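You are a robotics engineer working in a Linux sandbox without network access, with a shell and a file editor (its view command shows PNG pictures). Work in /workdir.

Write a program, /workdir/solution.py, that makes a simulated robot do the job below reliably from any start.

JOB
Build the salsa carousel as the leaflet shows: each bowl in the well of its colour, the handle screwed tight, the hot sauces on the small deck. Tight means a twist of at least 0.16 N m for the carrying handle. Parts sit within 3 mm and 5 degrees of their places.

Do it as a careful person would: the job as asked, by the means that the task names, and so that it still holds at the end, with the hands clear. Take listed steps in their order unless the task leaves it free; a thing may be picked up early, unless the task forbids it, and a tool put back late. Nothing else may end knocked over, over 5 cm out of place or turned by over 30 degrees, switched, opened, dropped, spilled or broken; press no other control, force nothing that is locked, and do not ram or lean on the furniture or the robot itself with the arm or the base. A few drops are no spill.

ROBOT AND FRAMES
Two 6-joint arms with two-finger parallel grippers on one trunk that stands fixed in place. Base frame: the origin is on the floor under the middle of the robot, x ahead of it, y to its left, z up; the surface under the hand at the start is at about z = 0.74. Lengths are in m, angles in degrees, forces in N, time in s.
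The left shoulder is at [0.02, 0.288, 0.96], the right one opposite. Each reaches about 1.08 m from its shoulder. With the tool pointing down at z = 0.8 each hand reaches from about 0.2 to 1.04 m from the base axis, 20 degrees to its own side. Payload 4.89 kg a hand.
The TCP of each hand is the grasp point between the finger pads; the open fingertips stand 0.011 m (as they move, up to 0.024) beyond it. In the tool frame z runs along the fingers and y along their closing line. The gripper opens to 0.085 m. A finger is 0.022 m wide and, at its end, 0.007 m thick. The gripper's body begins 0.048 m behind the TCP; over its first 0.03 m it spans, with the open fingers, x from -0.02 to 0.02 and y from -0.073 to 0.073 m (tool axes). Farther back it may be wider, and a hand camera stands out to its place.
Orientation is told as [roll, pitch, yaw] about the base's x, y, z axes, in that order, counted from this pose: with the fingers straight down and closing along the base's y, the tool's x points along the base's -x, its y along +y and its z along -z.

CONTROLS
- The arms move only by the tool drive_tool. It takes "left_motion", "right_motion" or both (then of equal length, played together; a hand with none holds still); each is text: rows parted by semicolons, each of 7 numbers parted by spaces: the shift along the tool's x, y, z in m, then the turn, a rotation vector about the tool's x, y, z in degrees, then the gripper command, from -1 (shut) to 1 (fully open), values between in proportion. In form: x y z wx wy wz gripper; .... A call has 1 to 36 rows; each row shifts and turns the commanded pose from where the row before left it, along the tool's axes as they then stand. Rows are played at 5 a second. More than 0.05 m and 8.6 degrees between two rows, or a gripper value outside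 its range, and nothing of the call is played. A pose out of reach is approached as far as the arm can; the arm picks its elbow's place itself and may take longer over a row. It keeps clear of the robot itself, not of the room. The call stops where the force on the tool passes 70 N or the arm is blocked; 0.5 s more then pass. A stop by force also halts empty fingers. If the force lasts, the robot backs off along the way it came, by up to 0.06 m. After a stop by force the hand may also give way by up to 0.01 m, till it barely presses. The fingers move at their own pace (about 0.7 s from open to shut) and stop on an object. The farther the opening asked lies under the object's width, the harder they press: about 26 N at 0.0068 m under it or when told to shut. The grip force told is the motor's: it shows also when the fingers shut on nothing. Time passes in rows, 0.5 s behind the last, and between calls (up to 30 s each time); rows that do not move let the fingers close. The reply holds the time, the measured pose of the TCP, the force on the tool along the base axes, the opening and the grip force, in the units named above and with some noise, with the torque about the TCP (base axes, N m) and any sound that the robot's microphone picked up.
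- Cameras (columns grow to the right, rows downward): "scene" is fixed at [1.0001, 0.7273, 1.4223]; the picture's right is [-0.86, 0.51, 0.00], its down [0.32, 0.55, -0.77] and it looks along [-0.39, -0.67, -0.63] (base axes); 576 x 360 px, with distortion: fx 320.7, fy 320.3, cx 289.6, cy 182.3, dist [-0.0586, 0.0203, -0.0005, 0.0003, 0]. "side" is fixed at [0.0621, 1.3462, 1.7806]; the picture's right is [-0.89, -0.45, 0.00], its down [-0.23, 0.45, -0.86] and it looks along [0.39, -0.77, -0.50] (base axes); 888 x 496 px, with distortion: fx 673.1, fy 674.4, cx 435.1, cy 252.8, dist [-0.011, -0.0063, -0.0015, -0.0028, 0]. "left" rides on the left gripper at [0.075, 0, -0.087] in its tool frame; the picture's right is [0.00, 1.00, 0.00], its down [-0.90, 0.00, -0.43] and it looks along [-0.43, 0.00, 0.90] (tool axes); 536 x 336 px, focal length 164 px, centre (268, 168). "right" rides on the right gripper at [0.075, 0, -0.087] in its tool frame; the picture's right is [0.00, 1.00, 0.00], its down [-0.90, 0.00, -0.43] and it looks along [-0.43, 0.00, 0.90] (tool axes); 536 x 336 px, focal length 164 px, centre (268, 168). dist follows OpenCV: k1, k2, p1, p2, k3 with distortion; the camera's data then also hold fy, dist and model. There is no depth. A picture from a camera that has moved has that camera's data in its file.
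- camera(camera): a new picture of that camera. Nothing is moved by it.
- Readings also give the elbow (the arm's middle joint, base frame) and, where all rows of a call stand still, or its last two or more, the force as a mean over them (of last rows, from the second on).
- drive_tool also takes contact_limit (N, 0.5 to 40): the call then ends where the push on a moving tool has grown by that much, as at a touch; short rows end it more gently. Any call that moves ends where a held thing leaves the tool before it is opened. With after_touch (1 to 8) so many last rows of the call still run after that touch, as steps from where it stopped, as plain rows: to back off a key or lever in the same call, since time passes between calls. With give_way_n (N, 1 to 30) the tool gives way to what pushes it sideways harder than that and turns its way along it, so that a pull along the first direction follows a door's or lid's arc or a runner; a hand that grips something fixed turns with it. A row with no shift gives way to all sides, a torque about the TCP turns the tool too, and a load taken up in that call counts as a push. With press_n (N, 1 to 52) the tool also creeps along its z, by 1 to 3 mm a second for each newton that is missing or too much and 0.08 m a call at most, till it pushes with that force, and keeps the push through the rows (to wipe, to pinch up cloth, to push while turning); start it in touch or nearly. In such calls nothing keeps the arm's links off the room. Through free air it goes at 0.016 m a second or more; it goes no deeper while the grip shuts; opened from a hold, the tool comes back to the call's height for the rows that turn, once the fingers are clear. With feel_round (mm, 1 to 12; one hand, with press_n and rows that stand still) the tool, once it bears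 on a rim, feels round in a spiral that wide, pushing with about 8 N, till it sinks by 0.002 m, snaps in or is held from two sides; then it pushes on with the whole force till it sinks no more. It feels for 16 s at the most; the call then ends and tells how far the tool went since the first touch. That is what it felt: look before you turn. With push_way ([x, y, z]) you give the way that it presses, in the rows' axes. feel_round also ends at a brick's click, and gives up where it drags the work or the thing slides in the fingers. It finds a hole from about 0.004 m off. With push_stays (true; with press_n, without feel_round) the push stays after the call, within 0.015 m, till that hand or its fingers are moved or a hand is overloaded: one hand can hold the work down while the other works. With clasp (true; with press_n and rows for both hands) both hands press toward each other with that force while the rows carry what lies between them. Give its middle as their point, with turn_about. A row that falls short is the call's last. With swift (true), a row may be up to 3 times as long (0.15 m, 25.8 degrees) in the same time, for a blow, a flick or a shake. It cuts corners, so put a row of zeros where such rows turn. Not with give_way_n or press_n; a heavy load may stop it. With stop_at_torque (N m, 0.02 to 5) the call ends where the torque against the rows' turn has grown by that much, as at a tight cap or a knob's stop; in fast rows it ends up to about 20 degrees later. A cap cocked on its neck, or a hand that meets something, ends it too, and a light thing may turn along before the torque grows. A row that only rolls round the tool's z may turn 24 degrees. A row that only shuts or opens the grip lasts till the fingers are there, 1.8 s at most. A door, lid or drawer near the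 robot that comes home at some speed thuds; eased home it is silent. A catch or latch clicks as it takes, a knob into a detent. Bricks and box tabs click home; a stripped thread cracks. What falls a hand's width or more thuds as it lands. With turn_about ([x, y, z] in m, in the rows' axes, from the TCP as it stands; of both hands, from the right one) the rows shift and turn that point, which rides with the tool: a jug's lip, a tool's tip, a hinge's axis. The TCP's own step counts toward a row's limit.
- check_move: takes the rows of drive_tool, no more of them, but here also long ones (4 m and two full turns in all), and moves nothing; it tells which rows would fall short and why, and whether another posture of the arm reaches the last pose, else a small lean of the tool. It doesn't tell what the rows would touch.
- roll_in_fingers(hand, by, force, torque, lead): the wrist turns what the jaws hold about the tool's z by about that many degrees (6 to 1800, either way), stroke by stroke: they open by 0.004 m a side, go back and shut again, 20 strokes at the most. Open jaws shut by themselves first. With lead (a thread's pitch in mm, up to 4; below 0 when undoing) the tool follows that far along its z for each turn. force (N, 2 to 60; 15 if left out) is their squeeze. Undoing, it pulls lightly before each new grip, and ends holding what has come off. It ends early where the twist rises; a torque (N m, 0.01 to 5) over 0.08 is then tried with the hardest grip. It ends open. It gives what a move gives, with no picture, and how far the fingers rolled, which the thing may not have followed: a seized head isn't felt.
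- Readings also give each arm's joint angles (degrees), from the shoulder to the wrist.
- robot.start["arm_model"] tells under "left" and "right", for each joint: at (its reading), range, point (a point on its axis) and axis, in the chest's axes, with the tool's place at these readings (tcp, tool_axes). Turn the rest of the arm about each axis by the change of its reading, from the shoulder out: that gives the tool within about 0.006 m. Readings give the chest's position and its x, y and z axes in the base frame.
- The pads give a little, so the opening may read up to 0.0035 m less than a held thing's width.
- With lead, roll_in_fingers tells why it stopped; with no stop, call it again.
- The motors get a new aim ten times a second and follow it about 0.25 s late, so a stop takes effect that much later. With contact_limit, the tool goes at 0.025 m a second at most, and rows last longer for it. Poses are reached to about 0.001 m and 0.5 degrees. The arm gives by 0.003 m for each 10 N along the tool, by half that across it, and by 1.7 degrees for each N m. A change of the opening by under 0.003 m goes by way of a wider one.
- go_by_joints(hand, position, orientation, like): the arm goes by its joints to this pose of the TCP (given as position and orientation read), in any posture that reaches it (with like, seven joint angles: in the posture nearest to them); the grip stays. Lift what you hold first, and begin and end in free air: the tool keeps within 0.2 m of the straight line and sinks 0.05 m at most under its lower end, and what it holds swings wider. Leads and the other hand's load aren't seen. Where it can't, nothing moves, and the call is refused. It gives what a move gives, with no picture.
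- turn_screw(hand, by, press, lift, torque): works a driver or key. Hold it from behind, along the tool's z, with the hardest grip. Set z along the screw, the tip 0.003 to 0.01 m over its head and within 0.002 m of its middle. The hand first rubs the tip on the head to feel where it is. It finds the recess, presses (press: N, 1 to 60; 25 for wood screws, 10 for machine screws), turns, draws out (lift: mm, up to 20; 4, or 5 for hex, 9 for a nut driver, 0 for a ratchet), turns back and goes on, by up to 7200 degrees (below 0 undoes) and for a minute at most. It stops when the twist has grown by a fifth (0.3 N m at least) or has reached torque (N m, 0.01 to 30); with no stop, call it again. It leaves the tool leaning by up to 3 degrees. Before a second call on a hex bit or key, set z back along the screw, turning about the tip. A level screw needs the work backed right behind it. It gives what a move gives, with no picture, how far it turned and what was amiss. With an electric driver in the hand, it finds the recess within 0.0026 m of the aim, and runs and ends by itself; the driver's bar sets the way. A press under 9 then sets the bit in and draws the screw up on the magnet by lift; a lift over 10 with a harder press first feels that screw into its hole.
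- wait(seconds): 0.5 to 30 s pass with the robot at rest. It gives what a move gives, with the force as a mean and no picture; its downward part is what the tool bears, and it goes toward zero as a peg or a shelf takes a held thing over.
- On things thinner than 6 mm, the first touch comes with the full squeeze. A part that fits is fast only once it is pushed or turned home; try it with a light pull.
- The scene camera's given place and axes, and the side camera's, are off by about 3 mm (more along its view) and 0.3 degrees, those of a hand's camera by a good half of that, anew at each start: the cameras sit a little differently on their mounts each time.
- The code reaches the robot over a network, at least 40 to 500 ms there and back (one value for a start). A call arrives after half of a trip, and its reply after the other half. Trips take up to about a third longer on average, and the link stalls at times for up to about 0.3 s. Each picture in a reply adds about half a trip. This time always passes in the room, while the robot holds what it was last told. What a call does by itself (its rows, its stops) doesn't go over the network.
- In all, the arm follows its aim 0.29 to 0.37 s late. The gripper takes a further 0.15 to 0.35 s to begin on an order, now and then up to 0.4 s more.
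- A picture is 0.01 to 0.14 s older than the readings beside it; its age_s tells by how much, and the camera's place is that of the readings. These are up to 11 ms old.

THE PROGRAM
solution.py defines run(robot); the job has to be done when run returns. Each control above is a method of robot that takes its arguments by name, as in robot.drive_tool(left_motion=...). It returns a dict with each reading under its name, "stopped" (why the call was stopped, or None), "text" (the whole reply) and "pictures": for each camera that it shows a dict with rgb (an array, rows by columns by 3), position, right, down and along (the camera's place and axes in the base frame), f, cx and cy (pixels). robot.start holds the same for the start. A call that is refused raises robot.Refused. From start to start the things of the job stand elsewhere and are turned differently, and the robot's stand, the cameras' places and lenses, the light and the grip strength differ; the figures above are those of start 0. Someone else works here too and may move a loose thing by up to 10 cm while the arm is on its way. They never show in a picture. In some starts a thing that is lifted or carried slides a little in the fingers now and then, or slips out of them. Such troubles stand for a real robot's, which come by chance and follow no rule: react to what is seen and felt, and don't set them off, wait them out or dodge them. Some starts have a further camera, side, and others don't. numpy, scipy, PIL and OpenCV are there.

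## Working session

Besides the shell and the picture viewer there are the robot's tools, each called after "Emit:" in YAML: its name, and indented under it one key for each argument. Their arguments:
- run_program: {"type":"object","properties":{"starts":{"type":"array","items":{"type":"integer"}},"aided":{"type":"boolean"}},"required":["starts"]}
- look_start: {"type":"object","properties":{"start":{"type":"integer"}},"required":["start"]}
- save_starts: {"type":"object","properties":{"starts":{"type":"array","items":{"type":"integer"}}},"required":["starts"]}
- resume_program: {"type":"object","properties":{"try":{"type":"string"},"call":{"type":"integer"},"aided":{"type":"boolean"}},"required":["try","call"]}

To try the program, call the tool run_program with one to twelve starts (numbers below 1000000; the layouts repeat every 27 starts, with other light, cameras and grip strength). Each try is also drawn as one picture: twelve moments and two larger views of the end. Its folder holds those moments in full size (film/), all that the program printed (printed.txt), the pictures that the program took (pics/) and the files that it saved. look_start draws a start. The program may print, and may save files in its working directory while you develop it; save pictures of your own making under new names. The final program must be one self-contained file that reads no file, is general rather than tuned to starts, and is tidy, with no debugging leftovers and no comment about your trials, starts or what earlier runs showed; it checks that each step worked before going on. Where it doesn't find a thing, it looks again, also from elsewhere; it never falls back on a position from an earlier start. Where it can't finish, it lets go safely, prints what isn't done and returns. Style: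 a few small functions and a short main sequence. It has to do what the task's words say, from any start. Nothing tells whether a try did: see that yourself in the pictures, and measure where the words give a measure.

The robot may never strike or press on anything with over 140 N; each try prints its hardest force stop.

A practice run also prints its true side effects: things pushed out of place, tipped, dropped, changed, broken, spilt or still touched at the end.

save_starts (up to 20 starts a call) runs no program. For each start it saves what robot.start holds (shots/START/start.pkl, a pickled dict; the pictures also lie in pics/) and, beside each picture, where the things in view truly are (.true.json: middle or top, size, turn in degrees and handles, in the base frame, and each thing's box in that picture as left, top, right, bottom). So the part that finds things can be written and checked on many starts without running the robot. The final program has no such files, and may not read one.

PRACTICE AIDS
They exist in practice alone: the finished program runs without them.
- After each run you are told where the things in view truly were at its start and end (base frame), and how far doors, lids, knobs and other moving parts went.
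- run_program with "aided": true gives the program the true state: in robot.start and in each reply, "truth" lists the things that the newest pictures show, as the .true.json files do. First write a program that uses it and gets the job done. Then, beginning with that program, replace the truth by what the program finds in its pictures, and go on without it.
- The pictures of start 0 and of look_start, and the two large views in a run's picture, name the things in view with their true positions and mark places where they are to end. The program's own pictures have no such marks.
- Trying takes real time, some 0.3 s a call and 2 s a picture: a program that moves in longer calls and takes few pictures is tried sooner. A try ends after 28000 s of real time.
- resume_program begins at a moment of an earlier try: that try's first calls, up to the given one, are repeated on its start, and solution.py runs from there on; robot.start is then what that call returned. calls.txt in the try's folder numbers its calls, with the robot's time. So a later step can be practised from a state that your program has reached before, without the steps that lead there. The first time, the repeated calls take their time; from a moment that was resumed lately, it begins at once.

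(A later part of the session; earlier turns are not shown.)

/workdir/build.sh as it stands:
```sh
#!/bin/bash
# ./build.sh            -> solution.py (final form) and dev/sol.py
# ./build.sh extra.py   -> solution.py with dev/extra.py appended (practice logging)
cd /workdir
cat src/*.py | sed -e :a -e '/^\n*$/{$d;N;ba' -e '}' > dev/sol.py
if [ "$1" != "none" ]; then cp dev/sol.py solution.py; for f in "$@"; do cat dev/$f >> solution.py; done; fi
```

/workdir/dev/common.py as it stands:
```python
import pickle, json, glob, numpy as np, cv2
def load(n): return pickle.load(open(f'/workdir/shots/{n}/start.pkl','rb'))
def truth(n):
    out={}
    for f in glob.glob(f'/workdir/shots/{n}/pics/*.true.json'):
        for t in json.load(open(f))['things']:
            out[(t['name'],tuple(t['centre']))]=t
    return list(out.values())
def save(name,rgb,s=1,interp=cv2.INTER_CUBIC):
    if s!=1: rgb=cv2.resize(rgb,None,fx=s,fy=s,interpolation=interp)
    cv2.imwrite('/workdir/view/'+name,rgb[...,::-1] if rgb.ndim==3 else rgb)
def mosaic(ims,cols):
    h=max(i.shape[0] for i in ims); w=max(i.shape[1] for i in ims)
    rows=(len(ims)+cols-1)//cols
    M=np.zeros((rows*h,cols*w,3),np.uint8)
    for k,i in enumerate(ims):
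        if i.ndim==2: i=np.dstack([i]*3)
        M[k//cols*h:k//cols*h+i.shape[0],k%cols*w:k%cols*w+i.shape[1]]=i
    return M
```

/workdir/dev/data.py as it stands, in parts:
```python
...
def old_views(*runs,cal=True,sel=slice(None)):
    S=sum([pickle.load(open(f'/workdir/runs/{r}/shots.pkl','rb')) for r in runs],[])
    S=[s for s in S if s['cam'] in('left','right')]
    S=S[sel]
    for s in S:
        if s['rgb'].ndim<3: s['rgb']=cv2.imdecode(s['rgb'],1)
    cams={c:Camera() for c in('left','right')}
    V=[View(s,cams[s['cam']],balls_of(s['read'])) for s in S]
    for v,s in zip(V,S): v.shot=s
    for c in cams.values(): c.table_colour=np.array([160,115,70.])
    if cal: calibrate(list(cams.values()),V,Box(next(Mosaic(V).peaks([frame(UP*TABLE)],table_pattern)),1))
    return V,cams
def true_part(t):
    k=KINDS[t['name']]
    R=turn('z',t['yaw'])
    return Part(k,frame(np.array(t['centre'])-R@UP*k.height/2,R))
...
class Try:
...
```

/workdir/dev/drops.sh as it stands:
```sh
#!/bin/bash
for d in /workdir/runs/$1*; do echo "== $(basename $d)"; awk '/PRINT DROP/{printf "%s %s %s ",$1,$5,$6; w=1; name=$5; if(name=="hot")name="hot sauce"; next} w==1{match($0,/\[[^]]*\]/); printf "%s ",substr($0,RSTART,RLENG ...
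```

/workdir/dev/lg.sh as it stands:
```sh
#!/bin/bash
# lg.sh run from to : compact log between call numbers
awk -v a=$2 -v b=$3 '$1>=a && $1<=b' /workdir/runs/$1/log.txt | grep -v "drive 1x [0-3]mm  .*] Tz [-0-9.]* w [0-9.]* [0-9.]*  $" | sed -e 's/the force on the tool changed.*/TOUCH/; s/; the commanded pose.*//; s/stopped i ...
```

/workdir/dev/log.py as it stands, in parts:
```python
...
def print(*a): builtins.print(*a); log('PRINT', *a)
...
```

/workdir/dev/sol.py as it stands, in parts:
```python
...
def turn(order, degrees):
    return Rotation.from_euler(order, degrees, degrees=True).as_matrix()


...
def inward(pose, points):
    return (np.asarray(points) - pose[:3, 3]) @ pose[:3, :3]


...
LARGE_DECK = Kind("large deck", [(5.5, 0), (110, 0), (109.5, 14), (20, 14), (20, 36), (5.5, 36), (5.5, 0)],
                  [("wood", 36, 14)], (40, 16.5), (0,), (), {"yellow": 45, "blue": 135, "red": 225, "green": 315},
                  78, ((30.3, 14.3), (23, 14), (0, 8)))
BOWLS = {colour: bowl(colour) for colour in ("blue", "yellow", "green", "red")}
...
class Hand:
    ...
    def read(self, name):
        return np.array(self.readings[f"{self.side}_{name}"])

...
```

Emit:
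run_program:
  starts: [163,164,167,169,172,175,177,178,179]
  aided: true

```text
start 163: the program ran to its end; ended at 1700 s after 779 calls; force stops 0; side effects: none; picture: runs/020_start163/film.png
truly, at the start (base frame, m): carousel foot middle [0.638, -0.108, 0.823], turned -89.0 degrees; bearing ring middle [0.862, -0.517, 0.745], turned -39.0 degrees; large deck middle [0.654, 0.286, 0.768], turned -112.0 degrees; spacer tube middle [0.415, -0.531, 0.751], turned 87.0 degrees; small deck middle [0.685, -0.297, 0.767], turned -146.0 degrees; red salsa bowl middle [0.716, -0.489, 0.768], turned -54.0 degrees; green salsa bowl middle [0.516, -0.384, 0.768], turned -5.0 degrees; yellow salsa bowl middle [0.49, -0.205, 0.758], turned 45.0 degrees; blue salsa bowl middle [0.585, -0.599, 0.758], turned -177.0 degrees; hot sauce bottle middle [0.485, -0.075, 0.788], turned -47.0 degrees; hot sauce bottle middle [0.475, 0.23, 0.798], turned 25.0 degrees; hot sauce bottle middle [0.732, 0.017, 0.788], turned -114.0 degrees; carrying handle middle [0.504, -0.281, 0.798], turned 175.0 degrees; bowl board middle [0.613, -0.4, 0.75], turned -90.0 degrees; deck board middle [0.613, 0.19, 0.745], turned -90.0 degrees; carousel leaflet middle [0.916, -0.134, 0.873], turned -95.0 degrees
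truly, at the end (base frame, m): carousel foot middle [0.637, -0.107, 0.823], turned -90.0 degrees; bearing ring middle [0.636, -0.108, 0.769], turned -39.0 degrees; large deck middle [0.636, -0.108, 0.792], turned -103.0 degrees; spacer tube middle [0.637, -0.107, 0.835], turned 127.0 degrees; small deck middle [0.637, -0.108, 0.877], turned -91.0 degrees; red salsa bowl middle [0.595, -0.043, 0.8], turned -52.0 degrees; green salsa bowl middle [0.571, -0.149, 0.8], turned 27.0 degrees; yellow salsa bowl middle [0.676, -0.172, 0.8], turned 20.0 degrees; blue salsa bowl middle [0.703, -0.067, 0.8], turned -85.0 degrees; hot sauce bottle middle [0.659, -0.145, 0.913], turned 105.0 degrees; hot sauce bottle middle [0.659, -0.07, 0.913], turned 100.0 degrees; hot sauce bottle middle [0.594, -0.106, 0.913], turned 7.0 degrees; carrying handle middle [0.637, -0.107, 0.943], turned 165.0 degrees; bowl board middle [0.613, -0.4, 0.75], turned -90.0 degrees; folded blue t-shirt middle [0.643, 0.598, 0.771], turned -89.0 degrees
Trying again: the blue bowl slipped out of the fingers.
Trying again: the blue bowl slipped out of the fingers.
Trying again: the yellow bowl slipped out of the fingers.
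Trying again: the spacer tube slipped out of the fingers.
Trying again: the small deck slipped out of the fingers.
Trying again: the carrying handle slipped out of the fingers.
Trying again: the hot sauce slipped out of the fingers.
The carousel is built.
END calls 779 pics 166 real 2173 cpu 80 MB 334

start 164: the program ran to its end; ended at 1144 s after 661 calls; force stops 0; side effects: none; picture: runs/020_start164/film.png
truly, at the start (base frame, m): carousel foot middle [0.647, -0.016, 0.823], turned 90.0 degrees; bearing ring middle [0.73, -0.35, 0.755], turned 173.0 degrees; large deck middle [0.776, 0.264, 0.768], turned 96.0 degrees; spacer tube middle [0.752, -0.292, 0.775], turned 12.0 degrees; small deck middle [0.858, -0.307, 0.767], turned 81.0 degrees; red salsa bowl middle [0.9, -0.151, 0.758], turned -24.0 degrees; green salsa bowl middle [0.767, -0.537, 0.758], turned -115.0 degrees; yellow salsa bowl middle [0.719, -0.161, 0.758], turned 50.0 degrees; blue salsa bowl middle [0.599, -0.458, 0.768], turned -169.0 degrees; hot sauce bottle middle [0.567, 0.145, 0.788], turned 177.0 degrees; hot sauce bottle middle [0.815, 0.077, 0.788], turned 20.0 degrees; hot sauce bottle middle [0.637, -0.137, 0.788], turned 120.0 degrees; carrying handle middle [0.627, -0.383, 0.798], turned 110.0 degrees; bowl board middle [0.763, -0.35, 0.75], turned -90.0 degrees; deck board middle [0.763, 0.24, 0.745], turned -90.0 degrees
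truly, at the end (base frame, m): carousel foot middle [0.647, -0.015, 0.823], turned 90.0 degrees; bearing ring middle [0.647, -0.015, 0.769], turned 160.0 degrees; large deck middle [0.646, -0.015, 0.792], turned 93.0 degrees; spacer tube middle [0.646, -0.015, 0.835], turned 14.0 degrees; small deck middle [0.646, -0.015, 0.877], turned 150.0 degrees; red salsa bowl middle [0.703, -0.065, 0.8], turned -37.0 degrees; green salsa bowl middle [0.699, 0.043, 0.8], turned -97.0 degrees; yellow salsa bowl middle [0.59, 0.037, 0.8], turned 69.0 degrees; blue salsa bowl middle [0.594, -0.072, 0.8], turned -167.0 degrees; hot sauce bottle middle [0.668, 0.023, 0.913], turned -33.0 degrees; hot sauce bottle middle [0.604, -0.015, 0.913], turned 50.0 degrees; hot sauce bottle middle [0.669, -0.053, 0.913], turned 105.0 degrees; carrying handle middle [0.647, -0.015, 0.944], turned 85.0 degrees
Trying again: the green bowl or a thing near it isn't where it was.
Trying again: the small deck slipped out of the fingers.
Trying again: the carrying handle slipped out of the fingers.
The carousel is built.
END calls 661 pics 149 real 1741 cpu 84 MB 333

start 167: the program ran to its end; ended at 1347 s after 729 calls; force stops 0; side effects: none; picture: runs/020_start167/film.png
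truly, at the start (base frame, m): carousel foot middle [0.754, -0.077, 0.823], turned 14.0 degrees; bearing ring middle [0.603, -0.505, 0.753], turned 23.0 degrees; large deck middle [0.765, 0.286, 0.768], turned -100.0 degrees; spacer tube middle [0.949, -0.297, 0.765], turned -165.0 degrees; small deck middle [0.816, -0.304, 0.767], turned 96.0 degrees; red salsa bowl middle [0.581, -0.357, 0.765], turned 20.0 degrees; green salsa bowl middle [0.837, -0.479, 0.768], turned 24.0 degrees; yellow salsa bowl middle [0.643, -0.238, 0.768], turned 0.0 degrees; blue salsa bowl middle [0.606, -0.137, 0.758], turned -166.0 degrees; hot sauce bottle middle [0.597, 0.084, 0.788], turned 19.0 degrees; hot sauce bottle middle [0.764, 0.107, 0.788], turned -32.0 degrees; hot sauce bottle middle [0.916, 0.06, 0.788], turned -99.0 degrees; carrying handle middle [0.921, -0.474, 0.798], turned -174.0 degrees; deck board middle [0.744, 0.259, 0.745], turned -89.0 degrees; bowl board middle [0.763, -0.35, 0.75], turned -90.0 degrees
truly, at the end (base frame, m): carousel foot middle [0.754, -0.077, 0.823], turned 14.0 degrees; large deck middle [0.754, -0.077, 0.792], turned -180.0 degrees; spacer tube middle [0.754, -0.077, 0.835], turned -170.0 degrees; small deck middle [0.754, -0.077, 0.877], turned 156.0 degrees; red salsa bowl middle [0.809, -0.022, 0.8], turned -68.0 degrees; green salsa bowl middle [0.699, -0.022, 0.8], turned 24.0 degrees; yellow salsa bowl middle [0.7, -0.132, 0.8], turned 0.0 degrees; blue salsa bowl middle [0.808, -0.132, 0.8], turned -166.0 degrees; hot sauce bottle middle [0.712, -0.081, 0.913], turned 79.0 degrees; hot sauce bottle middle [0.771, -0.038, 0.913], turned 157.0 degrees; hot sauce bottle middle [0.779, -0.111, 0.913], turned -9.0 degrees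; carrying handle middle [0.754, -0.077, 0.943], turned -174.0 degrees
Trying again: the bearing ring slipped out of the fingers.
Trying again: the large deck slipped out of the fingers.
Trying again: the small deck slipped out of the fingers.
Trying again: the hot sauce slipped out of the fingers.
The carousel is built.
END calls 729 pics 162 real 1985 cpu 160 MB 333

start 169: the program ran to its end; ended at 1832 s after 859 calls; force stops 0; side effects: salsa bowl green was dropped, not set down; salsa deck was dropped, not set down; salsa sauce was dropped, not set down; salsa rack was dropped, not set down; picture: runs/020_start169/film.png
truly, at the start (base frame, m): carousel foot middle [0.708, 0.044, 0.823], turned 112.0 degrees; bearing ring middle [0.95, -0.308, 0.745], turned -102.0 degrees; large deck middle [0.727, 0.292, 0.768], turned 170.0 degrees; spacer tube middle [0.753, -0.432, 0.765], turned 156.0 degrees; small deck middle [0.778, -0.16, 0.767], turned -89.0 degrees; red salsa bowl middle [0.517, -0.218, 0.764], turned 102.0 degrees; green salsa bowl middle [0.691, -0.447, 0.758], turned -9.0 degrees; yellow salsa bowl middle [0.557, -0.347, 0.768], turned 88.0 degrees; blue salsa bowl middle [0.513, -0.109, 0.764], turned 125.0 degrees; hot sauce bottle middle [0.608, 0.465, 0.798], turned 43.0 degrees; hot sauce bottle middle [0.547, 0.099, 0.788], turned 45.0 degrees; hot sauce bottle middle [0.504, 0.259, 0.788], turned -21.0 degrees; carrying handle middle [0.592, -0.439, 0.788], turned -168.0 degrees; deck board middle [0.698, 0.333, 0.745], turned -94.0 degrees; bowl board middle [0.699, -0.232, 0.75], turned -89.0 degrees
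truly, at the end (base frame, m): carousel foot middle [0.708, 0.044, 0.823], turned 112.0 degrees; bearing ring middle [0.708, 0.044, 0.769], turned -108.0 degrees; large deck middle [0.708, 0.044, 0.792], turned 166.0 degrees; spacer tube middle [0.708, 0.044, 0.835], turned -160.0 degrees; small deck middle [0.708, 0.044, 0.877], turned -91.0 degrees; red salsa bowl middle [0.775, 0.082, 0.8], turned 148.0 degrees; green salsa bowl middle [0.668, 0.109, 0.8], turned -114.0 degrees; yellow salsa bowl middle [0.641, 0.005, 0.8], turned 122.0 degrees; blue salsa bowl middle [0.748, -0.023, 0.8], turned -166.0 degrees; hot sauce bottle middle [0.73, 0.081, 0.913], turned -91.0 degrees; hot sauce bottle middle [0.728, 0.007, 0.913], turned 163.0 degrees; hot sauce bottle middle [0.666, 0.045, 0.913], turned -82.0 degrees; carrying handle middle [0.708, 0.044, 0.943], turned -21.0 degrees
Trying again: the large deck slipped out of the fingers.
Trying again: the blue bowl can't be made out in the fingers.
Trying again: the green bowl slipped out of the fingers.
Trying again: the small deck slipped out of the fingers.
Trying again: the carrying handle slipped out of the fingers.
Trying again: the hot sauce slipped out of the fingers.
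Trying again: the hot sauce slipped out of the fingers.
The carousel is built.
END calls 859 pics 181 real 2421 cpu 112 MB 332

start 172: the program ran to its end; ended at 1276 s after 684 calls; force stops 0; side effects: none; picture: runs/020_start172/film.png
truly, at the start (base frame, m): carousel foot middle [0.71, -0.002, 0.823], turned -89.0 degrees; bearing ring middle [0.606, -0.364, 0.755], turned 33.0 degrees; large deck middle [0.756, 0.307, 0.768], turned 3.0 degrees; spacer tube middle [0.854, -0.099, 0.765], turned -49.0 degrees; small deck middle [0.793, -0.23, 0.767], turned -90.0 degrees; red salsa bowl middle [0.666, -0.229, 0.768], turned -97.0 degrees; green salsa bowl middle [0.769, -0.473, 0.758], turned -2.0 degrees; yellow salsa bowl middle [0.542, -0.107, 0.758], turned -83.0 degrees; blue salsa bowl middle [0.54, -0.009, 0.758], turned -19.0 degrees; hot sauce bottle middle [0.606, 0.282, 0.798], turned 122.0 degrees; hot sauce bottle middle [0.637, 0.149, 0.788], turned -125.0 degrees; hot sauce bottle middle [0.573, 0.106, 0.754], turned 7.0 degrees; carrying handle middle [0.904, -0.339, 0.788], turned -160.0 degrees; bowl board middle [0.713, -0.3, 0.75], turned -90.0 degrees; deck board middle [0.706, 0.305, 0.745], turned -87.0 degrees
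truly, at the end (base frame, m): carousel foot middle [0.71, -0.002, 0.823], turned -89.0 degrees; bearing ring middle [0.71, -0.001, 0.769], turned 96.0 degrees; large deck middle [0.71, -0.002, 0.792], turned 0.0 degrees; spacer tube middle [0.71, -0.002, 0.835], turned 143.0 degrees; small deck middle [0.71, -0.002, 0.877], turned -89.0 degrees; red salsa bowl middle [0.656, -0.056, 0.8], turned -98.0 degrees; green salsa bowl middle [0.764, -0.055, 0.8], turned 153.0 degrees; yellow salsa bowl middle [0.765, 0.054, 0.8], turned -52.0 degrees; blue salsa bowl middle [0.655, 0.053, 0.8], turned -14.0 degrees; hot sauce bottle middle [0.731, 0.034, 0.913], turned -162.0 degrees; hot sauce bottle middle [0.733, -0.039, 0.913], turned 25.0 degrees; hot sauce bottle middle [0.668, -0.003, 0.913], turned 74.0 degrees; carrying handle middle [0.71, -0.002, 0.944], turned 162.0 degrees
Trying again: the bearing ring or a thing near it isn't where it was.
Trying again: the blue bowl slipped out of the fingers.
Trying again: the green bowl slipped out of the fingers.
Trying again: the spacer tube slipped out of the fingers.
Trying again: the carrying handle slipped out of the fingers.
The carousel is built.
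END calls 684 pics 153 real 1910 cpu 161 MB 355

start 175: the program ran to its end; ended at 1418 s after 837 calls; force stops 0; side effects: none; picture: runs/020_start175/film.png
truly, at the start (base frame, m): carousel foot middle [0.848, 0.0, 0.823], turned -90.0 degrees; bearing ring middle [1.051, -0.402, 0.745], turned -83.0 degrees; large deck middle [0.886, 0.351, 0.768], turned 170.0 degrees; spacer tube middle [0.793, -0.466, 0.765], turned -12.0 degrees; small deck middle [0.889, -0.176, 0.767], turned 159.0 degrees; red salsa bowl middle [0.67, -0.406, 0.768], turned 102.0 degrees; green salsa bowl middle [0.864, -0.497, 0.758], turned -130.0 degrees; yellow salsa bowl middle [0.647, -0.139, 0.765], turned 108.0 degrees; blue salsa bowl middle [0.696, -0.502, 0.758], turned 47.0 degrees; hot sauce bottle middle [0.739, 0.11, 0.788], turned 89.0 degrees; hot sauce bottle middle [0.805, 0.143, 0.788], turned -117.0 degrees; hot sauce bottle middle [0.665, 0.399, 0.798], turned 100.0 degrees; carrying handle middle [0.761, -0.345, 0.798], turned 104.0 degrees; bowl board middle [0.813, -0.3, 0.75], turned -90.0 degrees
truly, at the end (base frame, m): carousel foot middle [0.787, 0.018, 0.823], turned -92.0 degrees; bearing ring middle [0.787, 0.018, 0.769], turned -84.0 degrees; large deck middle [0.787, 0.018, 0.792], turned 164.0 degrees; spacer tube middle [0.786, 0.018, 0.835], turned 32.0 degrees; small deck middle [0.787, 0.018, 0.877], turned 148.0 degrees; red salsa bowl middle [0.855, 0.055, 0.8], turned -156.0 degrees; green salsa bowl middle [0.75, 0.085, 0.8], turned -71.0 degrees; yellow salsa bowl middle [0.719, -0.02, 0.8], turned 93.0 degrees; blue salsa bowl middle [0.824, -0.049, 0.8], turned 164.0 degrees; hot sauce bottle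 middle [0.807, -0.019, 0.913], turned 148.0 degrees; hot sauce bottle middle [0.744, 0.02, 0.913], turned -178.0 degrees; hot sauce bottle middle [0.809, 0.054, 0.913], turned 12.0 degrees; carrying handle middle [0.787, 0.018, 0.944], turned -89.0 degrees
Trying again: the blue bowl or a thing near it isn't where it was.
Trying again: the blue bowl slipped out of the fingers.
Trying again: the red bowl slipped out of the fingers.
Trying again: the small deck slipped out of the fingers.
Trying again: the carrying handle slipped out of the fingers.
Trying again: the hot sauce slipped out of the fingers.
The carousel is built.
END calls 837 pics 178 real 2061 cpu 114 MB 335

start 177: the program ran to its end; ended at 1653 s after 856 calls; force stops 0; side effects: none; picture: runs/020_start177/film.png
truly, at the start (base frame, m): carousel foot middle [0.698, -0.05, 0.823], turned -90.0 degrees; bearing ring middle [0.953, -0.416, 0.745], turned -80.0 degrees; large deck middle [0.705, 0.286, 0.768], turned 170.0 degrees; spacer tube middle [0.795, -0.329, 0.775], turned -9.0 degrees; small deck middle [0.716, -0.225, 0.767], turned -92.0 degrees; red salsa bowl middle [0.486, -0.497, 0.765], turned -172.0 degrees; green salsa bowl middle [0.546, -0.207, 0.768], turned -64.0 degrees; yellow salsa bowl middle [0.557, 0.057, 0.758], turned -95.0 degrees; blue salsa bowl middle [0.465, -0.362, 0.763], turned 139.0 degrees; hot sauce bottle middle [0.488, 0.403, 0.788], turned 65.0 degrees; hot sauce bottle middle [0.773, 0.071, 0.788], turned -152.0 degrees; hot sauce bottle middle [0.584, -0.077, 0.788], turned 47.0 degrees; carrying handle middle [0.621, -0.533, 0.788], turned -136.0 degrees; bowl board middle [0.654, -0.34, 0.75], turned -91.0 degrees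; deck board middle [0.663, 0.24, 0.745], turned -90.0 degrees
truly, at the end (base frame, m): carousel foot middle [0.698, -0.05, 0.823], turned -90.0 degrees; bearing ring middle [0.698, -0.051, 0.769], turned -93.0 degrees; large deck middle [0.698, -0.05, 0.792], turned 150.0 degrees; spacer tube middle [0.698, -0.05, 0.835], turned -27.0 degrees; small deck middle [0.698, -0.05, 0.877], turned -89.0 degrees; red salsa bowl middle [0.774, -0.03, 0.8], turned 24.0 degrees; green salsa bowl middle [0.678, 0.025, 0.8], turned -33.0 degrees; yellow salsa bowl middle [0.624, -0.071, 0.8], turned -131.0 degrees; blue salsa bowl middle [0.719, -0.126, 0.8], turned 84.0 degrees; hot sauce bottle middle [0.719, -0.013, 0.913], turned 126.0 degrees; hot sauce bottle middle [0.656, -0.05, 0.913], turned 173.0 degrees; hot sauce bottle middle [0.72, -0.087, 0.913], turned 164.0 degrees; carrying handle middle [0.698, -0.05, 0.943], turned 98.0 degrees; bowl board middle [0.654, -0.34, 0.75], turned -91.0 degrees
Trying again: the large deck slipped out of the fingers.
Trying again: the yellow bowl slipped out of the fingers.
Trying again: the spacer tube slipped out of the fingers.
Trying again: the small deck slipped out of the fingers.
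Trying again: the carrying handle slipped out of the fingers.
The carousel is built.
END calls 856 pics 184 real 2281 cpu 109 MB 335

start 178: the program ran to its end; ended at 1397 s after 715 calls; force stops 0; side effects: none; picture: runs/020_start178/film.png
truly, at the start (base frame, m): carousel foot middle [0.546, 0.015, 0.823], turned -143.0 degrees; bearing ring middle [0.572, -0.181, 0.755], turned 171.0 degrees; large deck middle [0.643, 0.371, 0.768], turned -177.0 degrees; spacer tube middle [0.524, -0.486, 0.765], turned 126.0 degrees; small deck middle [0.742, -0.291, 0.767], turned 0.0 degrees; red salsa bowl middle [0.625, -0.471, 0.763], turned -179.0 degrees; green salsa bowl middle [0.821, -0.424, 0.758], turned 13.0 degrees; yellow salsa bowl middle [0.735, -0.031, 0.758], turned -147.0 degrees; blue salsa bowl middle [0.511, -0.403, 0.768], turned 150.0 degrees; hot sauce bottle middle [0.549, 0.178, 0.798], turned 72.0 degrees; hot sauce bottle middle [0.457, 0.465, 0.788], turned -147.0 degrees; hot sauce bottle middle [0.699, 0.215, 0.798], turned 168.0 degrees; carrying handle middle [0.649, -0.404, 0.798], turned 128.0 degrees; bowl board middle [0.613, -0.3, 0.75], turned -90.0 degrees; deck board middle [0.613, 0.29, 0.745], turned -90.0 degrees; carousel leaflet middle [0.908, 0.028, 0.873], turned -89.0 degrees
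truly, at the end (base frame, m): carousel foot middle [0.546, 0.015, 0.823], turned -143.0 degrees; bearing ring middle [0.546, 0.015, 0.769], turned -175.0 degrees; large deck middle [0.546, 0.015, 0.792], turned 179.0 degrees; spacer tube middle [0.546, 0.015, 0.835], turned 141.0 degrees; small deck middle [0.546, 0.014, 0.877], turned 30.0 degrees; red salsa bowl middle [0.601, 0.068, 0.8], turned -172.0 degrees; green salsa bowl middle [0.492, 0.069, 0.8], turned 15.0 degrees; yellow salsa bowl middle [0.489, -0.038, 0.8], turned -152.0 degrees; blue salsa bowl middle [0.6, -0.039, 0.8], turned -175.0 degrees; hot sauce bottle middle [0.569, -0.023, 0.913], turned -15.0 degrees; hot sauce bottle middle [0.568, 0.052, 0.913], turned -99.0 degrees; hot sauce bottle middle [0.503, 0.015, 0.913], turned -149.0 degrees; carrying handle middle [0.546, 0.015, 0.944], turned 102.0 degrees; bowl board middle [0.613, -0.3, 0.75], turned -90.0 degrees; deck board middle [0.613, 0.29, 0.745], turned -90.0 degrees
Trying again: the small deck or a thing near it isn't where it was.
Trying again: the small deck slipped out of the fingers.
Trying again: the carrying handle slipped out of the fingers.
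Trying again: the hot sauce slipped out of the fingers.
Trying again: the hot sauce slipped out of the fingers.
Trying again: the hot sauce slipped out of the fingers.
The carousel is built.
END calls 715 pics 159 real 2033 cpu 144 MB 337

start 179: the program ran to its end; ended at 1277 s after 647 calls; force stops 0; side effects: none; picture: runs/020_start179/film.png
truly, at the start (base frame, m): carousel foot middle [0.765, -0.087, 0.823], turned -105.0 degrees; bearing ring middle [0.653, -0.628, 0.745], turned -88.0 degrees; large deck middle [0.783, 0.295, 0.768], turned -89.0 degrees; spacer tube middle [0.912, -0.354, 0.751], turned 79.0 degrees; small deck middle [0.781, -0.333, 0.767], turned -91.0 degrees; red salsa bowl middle [0.516, -0.343, 0.764], turned 48.0 degrees; green salsa bowl middle [0.567, -0.53, 0.768], turned -55.0 degrees; yellow salsa bowl middle [0.65, -0.287, 0.768], turned 74.0 degrees; blue salsa bowl middle [0.798, -0.537, 0.768], turned 175.0 degrees; hot sauce bottle middle [0.552, -0.042, 0.788], turned -97.0 degrees; hot sauce bottle middle [0.829, 0.094, 0.798], turned -163.0 degrees; hot sauce bottle middle [0.573, 0.303, 0.798], turned 52.0 degrees; carrying handle middle [0.654, -0.469, 0.798], turned 138.0 degrees; bowl board middle [0.7, -0.401, 0.75], turned -91.0 degrees; deck board middle [0.705, 0.198, 0.745], turned -86.0 degrees
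truly, at the end (base frame, m): carousel foot middle [0.765, -0.087, 0.823], turned -105.0 degrees; bearing ring middle [0.765, -0.088, 0.769], turned 0.0 degrees; large deck middle [0.764, -0.086, 0.792], turned -119.0 degrees; spacer tube middle [0.765, -0.087, 0.835], turned -39.0 degrees; small deck middle [0.765, -0.087, 0.877], turned 27.0 degrees; red salsa bowl middle [0.744, -0.013, 0.8], turned -174.0 degrees; green salsa bowl middle [0.691, -0.109, 0.8], turned -64.0 degrees; yellow salsa bowl middle [0.786, -0.159, 0.8], turned 59.0 degrees; blue salsa bowl middle [0.838, -0.066, 0.8], turned -150.0 degrees; hot sauce bottle middle [0.784, -0.125, 0.913], turned -146.0 degrees; hot sauce bottle middle [0.723, -0.084, 0.913], turned -140.0 degrees; hot sauce bottle middle [0.788, -0.051, 0.913], turned 142.0 degrees; carrying handle middle [0.765, -0.087, 0.944], turned -179.0 degrees
Trying again: the spacer tube slipped out of the fingers.
Trying again: the small deck slipped out of the fingers.
Trying again: the carrying handle slipped out of the fingers.
The carousel is built.
END calls 647 pics 141 real 1954 cpu 86 MB 337
```

```bash
cd /workdir; dev/drops.sh 020 | cut -c1-150 | grep -v "tilt 0 lean 0.0"; n=$(grep "made out" runs/020_start169/log.txt | awk '{print $1}'); W=150 dev/lg.sh 020_start169 $((n-18)) $((n+1)) "picture\|drive .*w 0.08[45]\|LOCATE\|INSPECT"; cd dev; export OMP_NUM_THREADS=1 OPENBLAS_NUM_THREADS=1; cat > t23.py <<'E'
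from data import *
B=[];S=[]
for r in sorted(glob.glob('/workdir/runs/0[12][07-9]*/shots.pkl')):
    if 'is built' not in open(r.replace('shots.pkl','printed.txt')).read(): continue
    T=Try(r.split('/')[3]); tr={t['name']:t for s in T.S[-6:] for t in s['truth']}
    d=true_part(tr['large deck'])
    for c in BOWLS:
        v=inward(d.pose,tr[c+' salsa bowl']['centre'])@turn('z',LARGE_DECK.wells[c]); B.append([*v[:2]*1000,tr[c+' salsa bowl']['tilt']])
    d=true_part(tr['small deck'])
    for t in [t for t in T.S[-1]['truth'] if 'bottle' in t['name']]:
        v=max((inward(d.pose,t['centre'])@turn('z',a) for a in (30,150,270)),key=lambda v:v[0]); S.append([*v[:2]*1000,t['tilt']])
for A in (B,S):
    A=np.array(A); print(len(A),A.mean(0),A.std(0)); print(np.percentile(A,[0,2,10,50,90,98,100],axis=0).T)
E
python t23.py
```

```text
== 020_start163
173 blue bowl [ 625.9 -455.7 864.7] -> [0.599, -0.561, 0.765] tilt 24 lean 26.2 TRUE err [ 0.5 -1.3 -1. ] tilt 24
275 yellow bowl [ 559.3 -236.7 865.4] -> [0.555, -0.235, 0.764] tilt 20 lean 19.8 TRUE err [-0. -0.2 -2.5] tilt 20
414 spacer tube [ 578.7 -533.2 787. ] -> [0.518, -0.533, 0.761] tilt 90 lean 86.9 TRUE err [ 0.1 -1. -1. ] tilt 90
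480 small deck [ 687.3 -297.4 966.9] lean 0.0 TRUE err [ 0.2 -0.3 0. ] tilt 0
666 hot sauce [561.8 -66.1 958.5] -> [0.501, 0.025, 0.755] tilt 90 lean 89.7 TRUE err [0.1 0.1 0.8] tilt 90
== 020_start164
396 small deck [672.7 -57.8 967.5] -> [0.719, -0.119, 0.804] tilt 59 lean 59.6 TRUE err [-0.4 -1.3 0.5] tilt 59
460 carrying handle [ 710.3 -383.4 1016.2] -> [0.737, -0.342, 0.764] tilt 86 lean 86.0 TRUE err [ 0.2 -0.2 1.1] tilt 86
== 020_start167
162 large deck [751.9 19.2 965.9] -> [0.766, 0.174, 0.79] tilt 12 lean 11.9 TRUE err [-0.5 0. -0.2] tilt 12
434 small deck [ 813.4 -304.5 968.7] lean 0.0 TRUE err [-0.5 -0.2 0. ] tilt 0
== 020_start169
127 large deck [721. 288.4 966.2] lean 0.0 TRUE err [-0.5 -0.3 -0. ] tilt 0
198 blue bowl [ 602.8 -110. 801.9] -> [0.717, -0.004, 0.841] tilt 66 -> [0.595, -0.123, 0.794] tilt 66 -> [0.601, -0.123, 0.775] tilt 68 lean 67.9 TRU
289 yellow bowl [ 656.4 -345. 807.8] -> [0.624, -0.014, 0.822] tilt 9 -> [0.641, 0.005, 0.8] tilt 0 
325 green bowl [ 678.9 -253.6 928.4] -> [0.681, -0.201, 0.775] tilt 69 lean 68.9 TRUE err [ 0.4 -0.4 0.3] tilt 69
535 carrying handle [ 666.3 -314.8 1020.3] -> [0.664, -0.434, 0.754] tilt 86 lean 85.9 TRUE err [-0.5 -0.3 1. ] tilt 86
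718 hot sauce [691.8 300.8 964.4] -> [0.719, 0.407, 0.765] tilt 90 lean 90.2 TRUE err [ 0.7 -1. -0.4] tilt 90
== 020_start172
190 blue bowl [659.7 -10.2 924.5] -> [0.658, -0.009, 0.806] tilt 0 lean 1.7 TRUE err [ 0.4 -0.5 -1. ] tilt 0
297 green bowl [ 765.7 -125.8 865.9] -> [0.765, -0.18, 0.784] tilt 0 lean 3.9 TRUE err [ 0.1 0.1 -0.3] tilt 0
390 spacer tube [ 852.1 -103.3 974.6] -> [0.853, -0.099, 0.751] tilt 90 lean 90.3 TRUE err [-0.3 -0.1 -0.7] tilt 90
== 020_start175
298 blue bowl [ 763.3 -564.4 965.8] lean 0.0 TRUE err [ 0.3 -0.2 0.1] tilt 0
598 carrying handle [ 782.7 13.5 1023.9] -> [0.782, -0.116, 0.784] tilt 119 lean 120.3 TRUE err [-0.3 0.8 0.9] tilt 119
686 hot sauce [780.7 253.1 964.1] -> [0.809, 0.292, 0.765] tilt 90 lean 89.5 TRUE err [ 0.2 0. -0.2] tilt 90
748 hot sauce [743.2 214. 825.7] -> [0.803, -0.02, 0.952] tilt 0 -> [0.808, -0.019, 0.913] tilt 1 
== 020_start177
333 yellow bowl [622. -26.4 866.2] -> [0.618, 0.055, 0.765] tilt 71 lean 71.9 TRUE err [-0.6 -0.2 -1. ] tilt 71
611 carrying handle [ 621.1 -531.9 1019.6] -> [0.691, -0.601, 0.754] tilt 86 lean 86.4 TRUE err [ 0.4 -0.2 -0.5] tilt 86
732 hot sauce [531. -83.9 815.6] -> [0.721, -0.087, 0.954] tilt 0 -> [0.721, -0.088, 0.912] tilt 1 
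== 020_start178
358 small deck [546.4 15.6 965.9] -> [0.572, -0.064, 0.835] tilt 9 lean 8.8 TRUE err [ 0.2 -0.2 0.6] tilt 9
428 carrying handle [ 569.4 -77.3 1017.9] -> [0.573, -0.11, 0.782] tilt 46 lean 46.2 TRUE err [ 0. -0.5 0.5] tilt 46
574 hot sauce [617.3 73.3 965.8] -> [0.661, 0.152, 0.764] tilt 91 lean 91.1 TRUE err [0.7 0.3 0.2] tilt 91
== 020_start179
306 spacer tube [ 860. -282.5 960.9] -> [0.908, -0.296, 0.751] tilt 90 lean 87.1 TRUE err [ 0.7 0.2 -1. ] tilt 90
374 small deck [ 767.9 -136.2 965.8] -> [0.761, -0.253, 0.787] tilt 19 lean 18.6 TRUE err [ 0.4 0.6 -0.1] tilt 19
601 hot sauce [719.7 -83.3 980.4] -> [0.722, -0.075, 0.924] tilt 12 -> [0.722, -0.082, 0.924] tilt 2 -> [0.723, -0.084, 0.913] tilt 0 
 192 371 r drive 27x 131mm cl4 [ 507. -108.5 817.6] [-9.8 -3.5 31. ] F [ 0. 0.5 -0.2] Tz -0.04 w 0.0734 0.1 
 193 371 fit blue bowl [ 518.8 -109.3 746.7] lean 20.8 TRUE err [-0.7 -0.2 -0.4] tilt 21 moved [-0.6 -0.5 0. ] sup 0.80 1 views
 194 374 r drive 3x 1mm [ 508. -108. 817.8] [-9.9 -3.2 26.9] F [-0.1 -0.2 -0.4] Tz -0.02 w 0.0734 0.0 
 195 376 r drive 7x 35mm cl4 [ 506.7 -107.9 781.9] [-9.9 -3.2 26.9] F [0.6 0.5 0.3] Tz 0.01 w 0.0734 0.1 
 197 381 r drive 5x 20mm [ 507.3 -108.6 802.1] [-9.9 -3.2 26.9] F [ 0.2 -0.2 -0.1] Tz -0.03 w 0.0566 23.9 
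 198 381 PRINT DROP blue bowl
 199 384 r drive 9x 95mm [ 602.8 -110. 801.9] [-9.7 -3.1 26.9] F [ 0.3 -0.4 0.4] Tz 0.02 w 0.0648 0.0 
 201 389 r drive 3x 52mm [ 601. -110.1 854.2] [-9.8 -3.3 26.9] F [ 0. -0.7 -0.7] Tz 0.0 w 0.0037 20.3 
 201 389 SET_DOWN right
 203 395 r drive 21x 381mm [749.4 -25.4 863.5] [ -0.2 15.1 -74.9] F [ 0.5 0.7 -0.3] Tz -0.01 w 0.0037 19.7 
 206 400 TRUE new place blue salsa bowl [0.717, -0.004, 0.841] tilt 66
 210 406 fit blue bowl [747.2 -30.5 812.3] lean 12.9 TRUE err [ 33.5 -28.8 -10. ] tilt 66 moved [ -1.4 -6.7 -13.8] sup 0.21 3 views
 210 406 fit blue bowl [741. -7.9 789. ] lean 51.4 TRUE err [ 33.3 -14.6 -39.6] tilt 66 moved [ -7.6 15.9 -37.1] sup 0.38 3 views
 210 406 PRINT Trying again: the blue bowl can't be made out in the fingers.
 210 406 RECOVER
104 [77.55  0.06  0.  ] [0.78 0.81 0.  ]
[[75.47 75.69 76.44 77.62 78.56 78.89 79.21]
 [-1.96 -1.47 -0.98  0.    1.1   1.64  1.99]
 [ 0.    0.    0.    0.    0.    0.    0.  ]]
78 [42.65  0.    0.  ] [0.79 0.75 0.  ]
[[41.   41.11 41.68 42.54 43.65 44.18 44.41]
 [-1.42 -1.27 -0.94 -0.05  1.07  1.66  1.79]
 [ 0.    0.    0.    0.    0.    0.    0.  ]]
```

```bash
cd /workdir && grep -h "roll_" runs/01[789]*/log.txt runs/020*/log.txt | sed 's/.*w 0\.[0-9]* [-0-9.]* //' | sed 's/[0-9]\{2,4\}\.\?[0-9]*/N/g' | sort | uniq -c | sort -rn | cut -c1-420 | head; grep -h "roll_" runs/020_start179/log.txt | cut -c1-500; grep -oh "'heard': '[^']*'" runs/01[789]*/log.txt runs/020*/log.txt | sort | uniq -c
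```

```text
     27  {'fingers rolled': N, 'strokes': 7}
     27  {'fingers rolled': N, 'strokes': 6}
     19 the twist at the wrist rose to the torque asked for {'fingers rolled': N, 'strokes': 4}
      8 the twist at the wrist rose to the torque asked for {'fingers rolled': N, 'strokes': 5}
 499   920   r roll_ 1x 0mm {'hand': 'right', 'force': 15, 'by': 1200, 'torque': 0.3, 'lead': 1.25} [765.  -86.4 990.5] [   0.1    0.3 -134.6] F [0.4 0.  0.4] Tz -0.01 w 0.0456 0.0  {'fingers rolled': 1050.0, 'strokes': 7}
 500   985   r roll_ 1x 0mm {'hand': 'right', 'force': 15, 'by': 1200, 'torque': 0.3, 'lead': 1.25} [764.8 -86.6 988.9] [   0.7   -0.3 -134.3] F [ 0.2 -0.5 -0.1] Tz 0.0 w 0.0456 0.1  {'fingers rolled': 900.0, 'strokes': 6}
 501  1032   r roll_ 1x 0mm {'hand': 'right', 'force': 15, 'by': 1200, 'torque': 0.3, 'lead': 1.25} [764.9 -86.8 988.9] [ -0.1  -0.7 -13.5] F [-0.1  0.   0.8] Tz 0.01 w 0.0456 0.1 the twist at the wrist rose to the torque asked for {'fingers rolled': 214.0, 'strokes': 5}
      1 'heard': 'crash'
      1 'heard': 'crash, thud'
     40 'heard': 'thud'
      1 'heard': 'thud, thud, thud'
```

```bash
cd /workdir && awk 'length>120{print FILENAME":"FNR": "$0}' src/*.py; ./build.sh none; python - <<'E'
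import ast,re,collections
s=open('dev/sol.py').read(); t=ast.parse(s)
names=[n.name for n in ast.walk(t) if isinstance(n,(ast.FunctionDef,ast.ClassDef))]
names+=[x.id for n in t.body if isinstance(n,ast.Assign) for a in n.targets for x in ast.walk(a) if isinstance(x,ast.Name)]
names+=[a.asname or a.name for n in t.body if isinstance(n,(ast.Import,ast.ImportFrom)) for a in n.names]
used=collections.Counter([n.id for n in ast.walk(t) if isinstance(n,ast.Name) and isinstance(n.ctx,ast.Load)]+[n.attr for n in ast.walk(t) if isinstance(n,ast.Attribute)])
print('unused',[n for n in names if not used[n]])
for f in ast.walk(t):
    if isinstance(f,ast.FunctionDef):
        st={n.id for n in ast.walk(f) if isinstance(n,ast.Name) and isinstance(n.ctx,ast.Store)}|{a.arg for a in f.args.args}
        ld={n.id for n in ast.walk(f) if isinstance(n,ast.Name) and isinstance(n.ctx,ast.Load)}
        if st-ld-{'_'}: print(f.name,st-ld)
print(len(s.splitlines()), sorted([(f.end_lineno-f.lineno,f.name) for f in ast.walk(t) if isinstance(f,ast.FunctionDef)])[-8:])
E
```

```text
src/10_shapes.py:299:             steps = RAY_STEPS[RAY_STEPS < 2 * part.kind.bound, None, None] + np.maximum(nearest[near] - part.kind.bound, 0)
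src/30_views.py:153:     by_shift = np.stack([((view.project(points + way) - pixels) * normals).sum(1) for way in np.eye(3) * 1e-5], 1) / 1e-5
src/40_search.py:15:         self.tones = [np.int16(1000 * view.tones(cv2.GaussianBlur(np.float32(view.rgb), (0, 0), 0.7))) for view in views]
src/40_search.py:28:                 total[:, rows, columns] += worth * (edge_directions(tones) if look == "edges" else likeness(tones, look))
src/40_search.py:34:         first = np.clip(np.int32((view.eye[:2] - self.CORNER) / self.CELL) - size // 2, 0, np.subtract(self.SHAPE, size))
src/60_plans.py:28:     (middles, radii), other = body(hand, poses, max(hand.opening, float(hand.read("width"))), hand.load), hand.other.balls
src/60_plans.py:52:     poses = np.linspace(hover(pose, OPEN, hand.load, place.pose()[2, 3] + place.depth + 0.018), hover(pose, OPEN, hand.load), 8)
src/60_plans.py:214:     costs = posture(hand.side, poses)[1] + preference(poses) + 12 * length(outward(poses, CAMERA_PLACE[None])[:, 0] - target)
unused ['run', '__init__', '__init__', '__init__', '__init__']
1617 [(17, 'posture'), (18, 'choose_grasps'), (19, 'pick_up'), (21, 'revolved_edges'), (21, 'set_down'), (22, 'approach'), (23, 'edge_search'), (25, 'insert')]
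```

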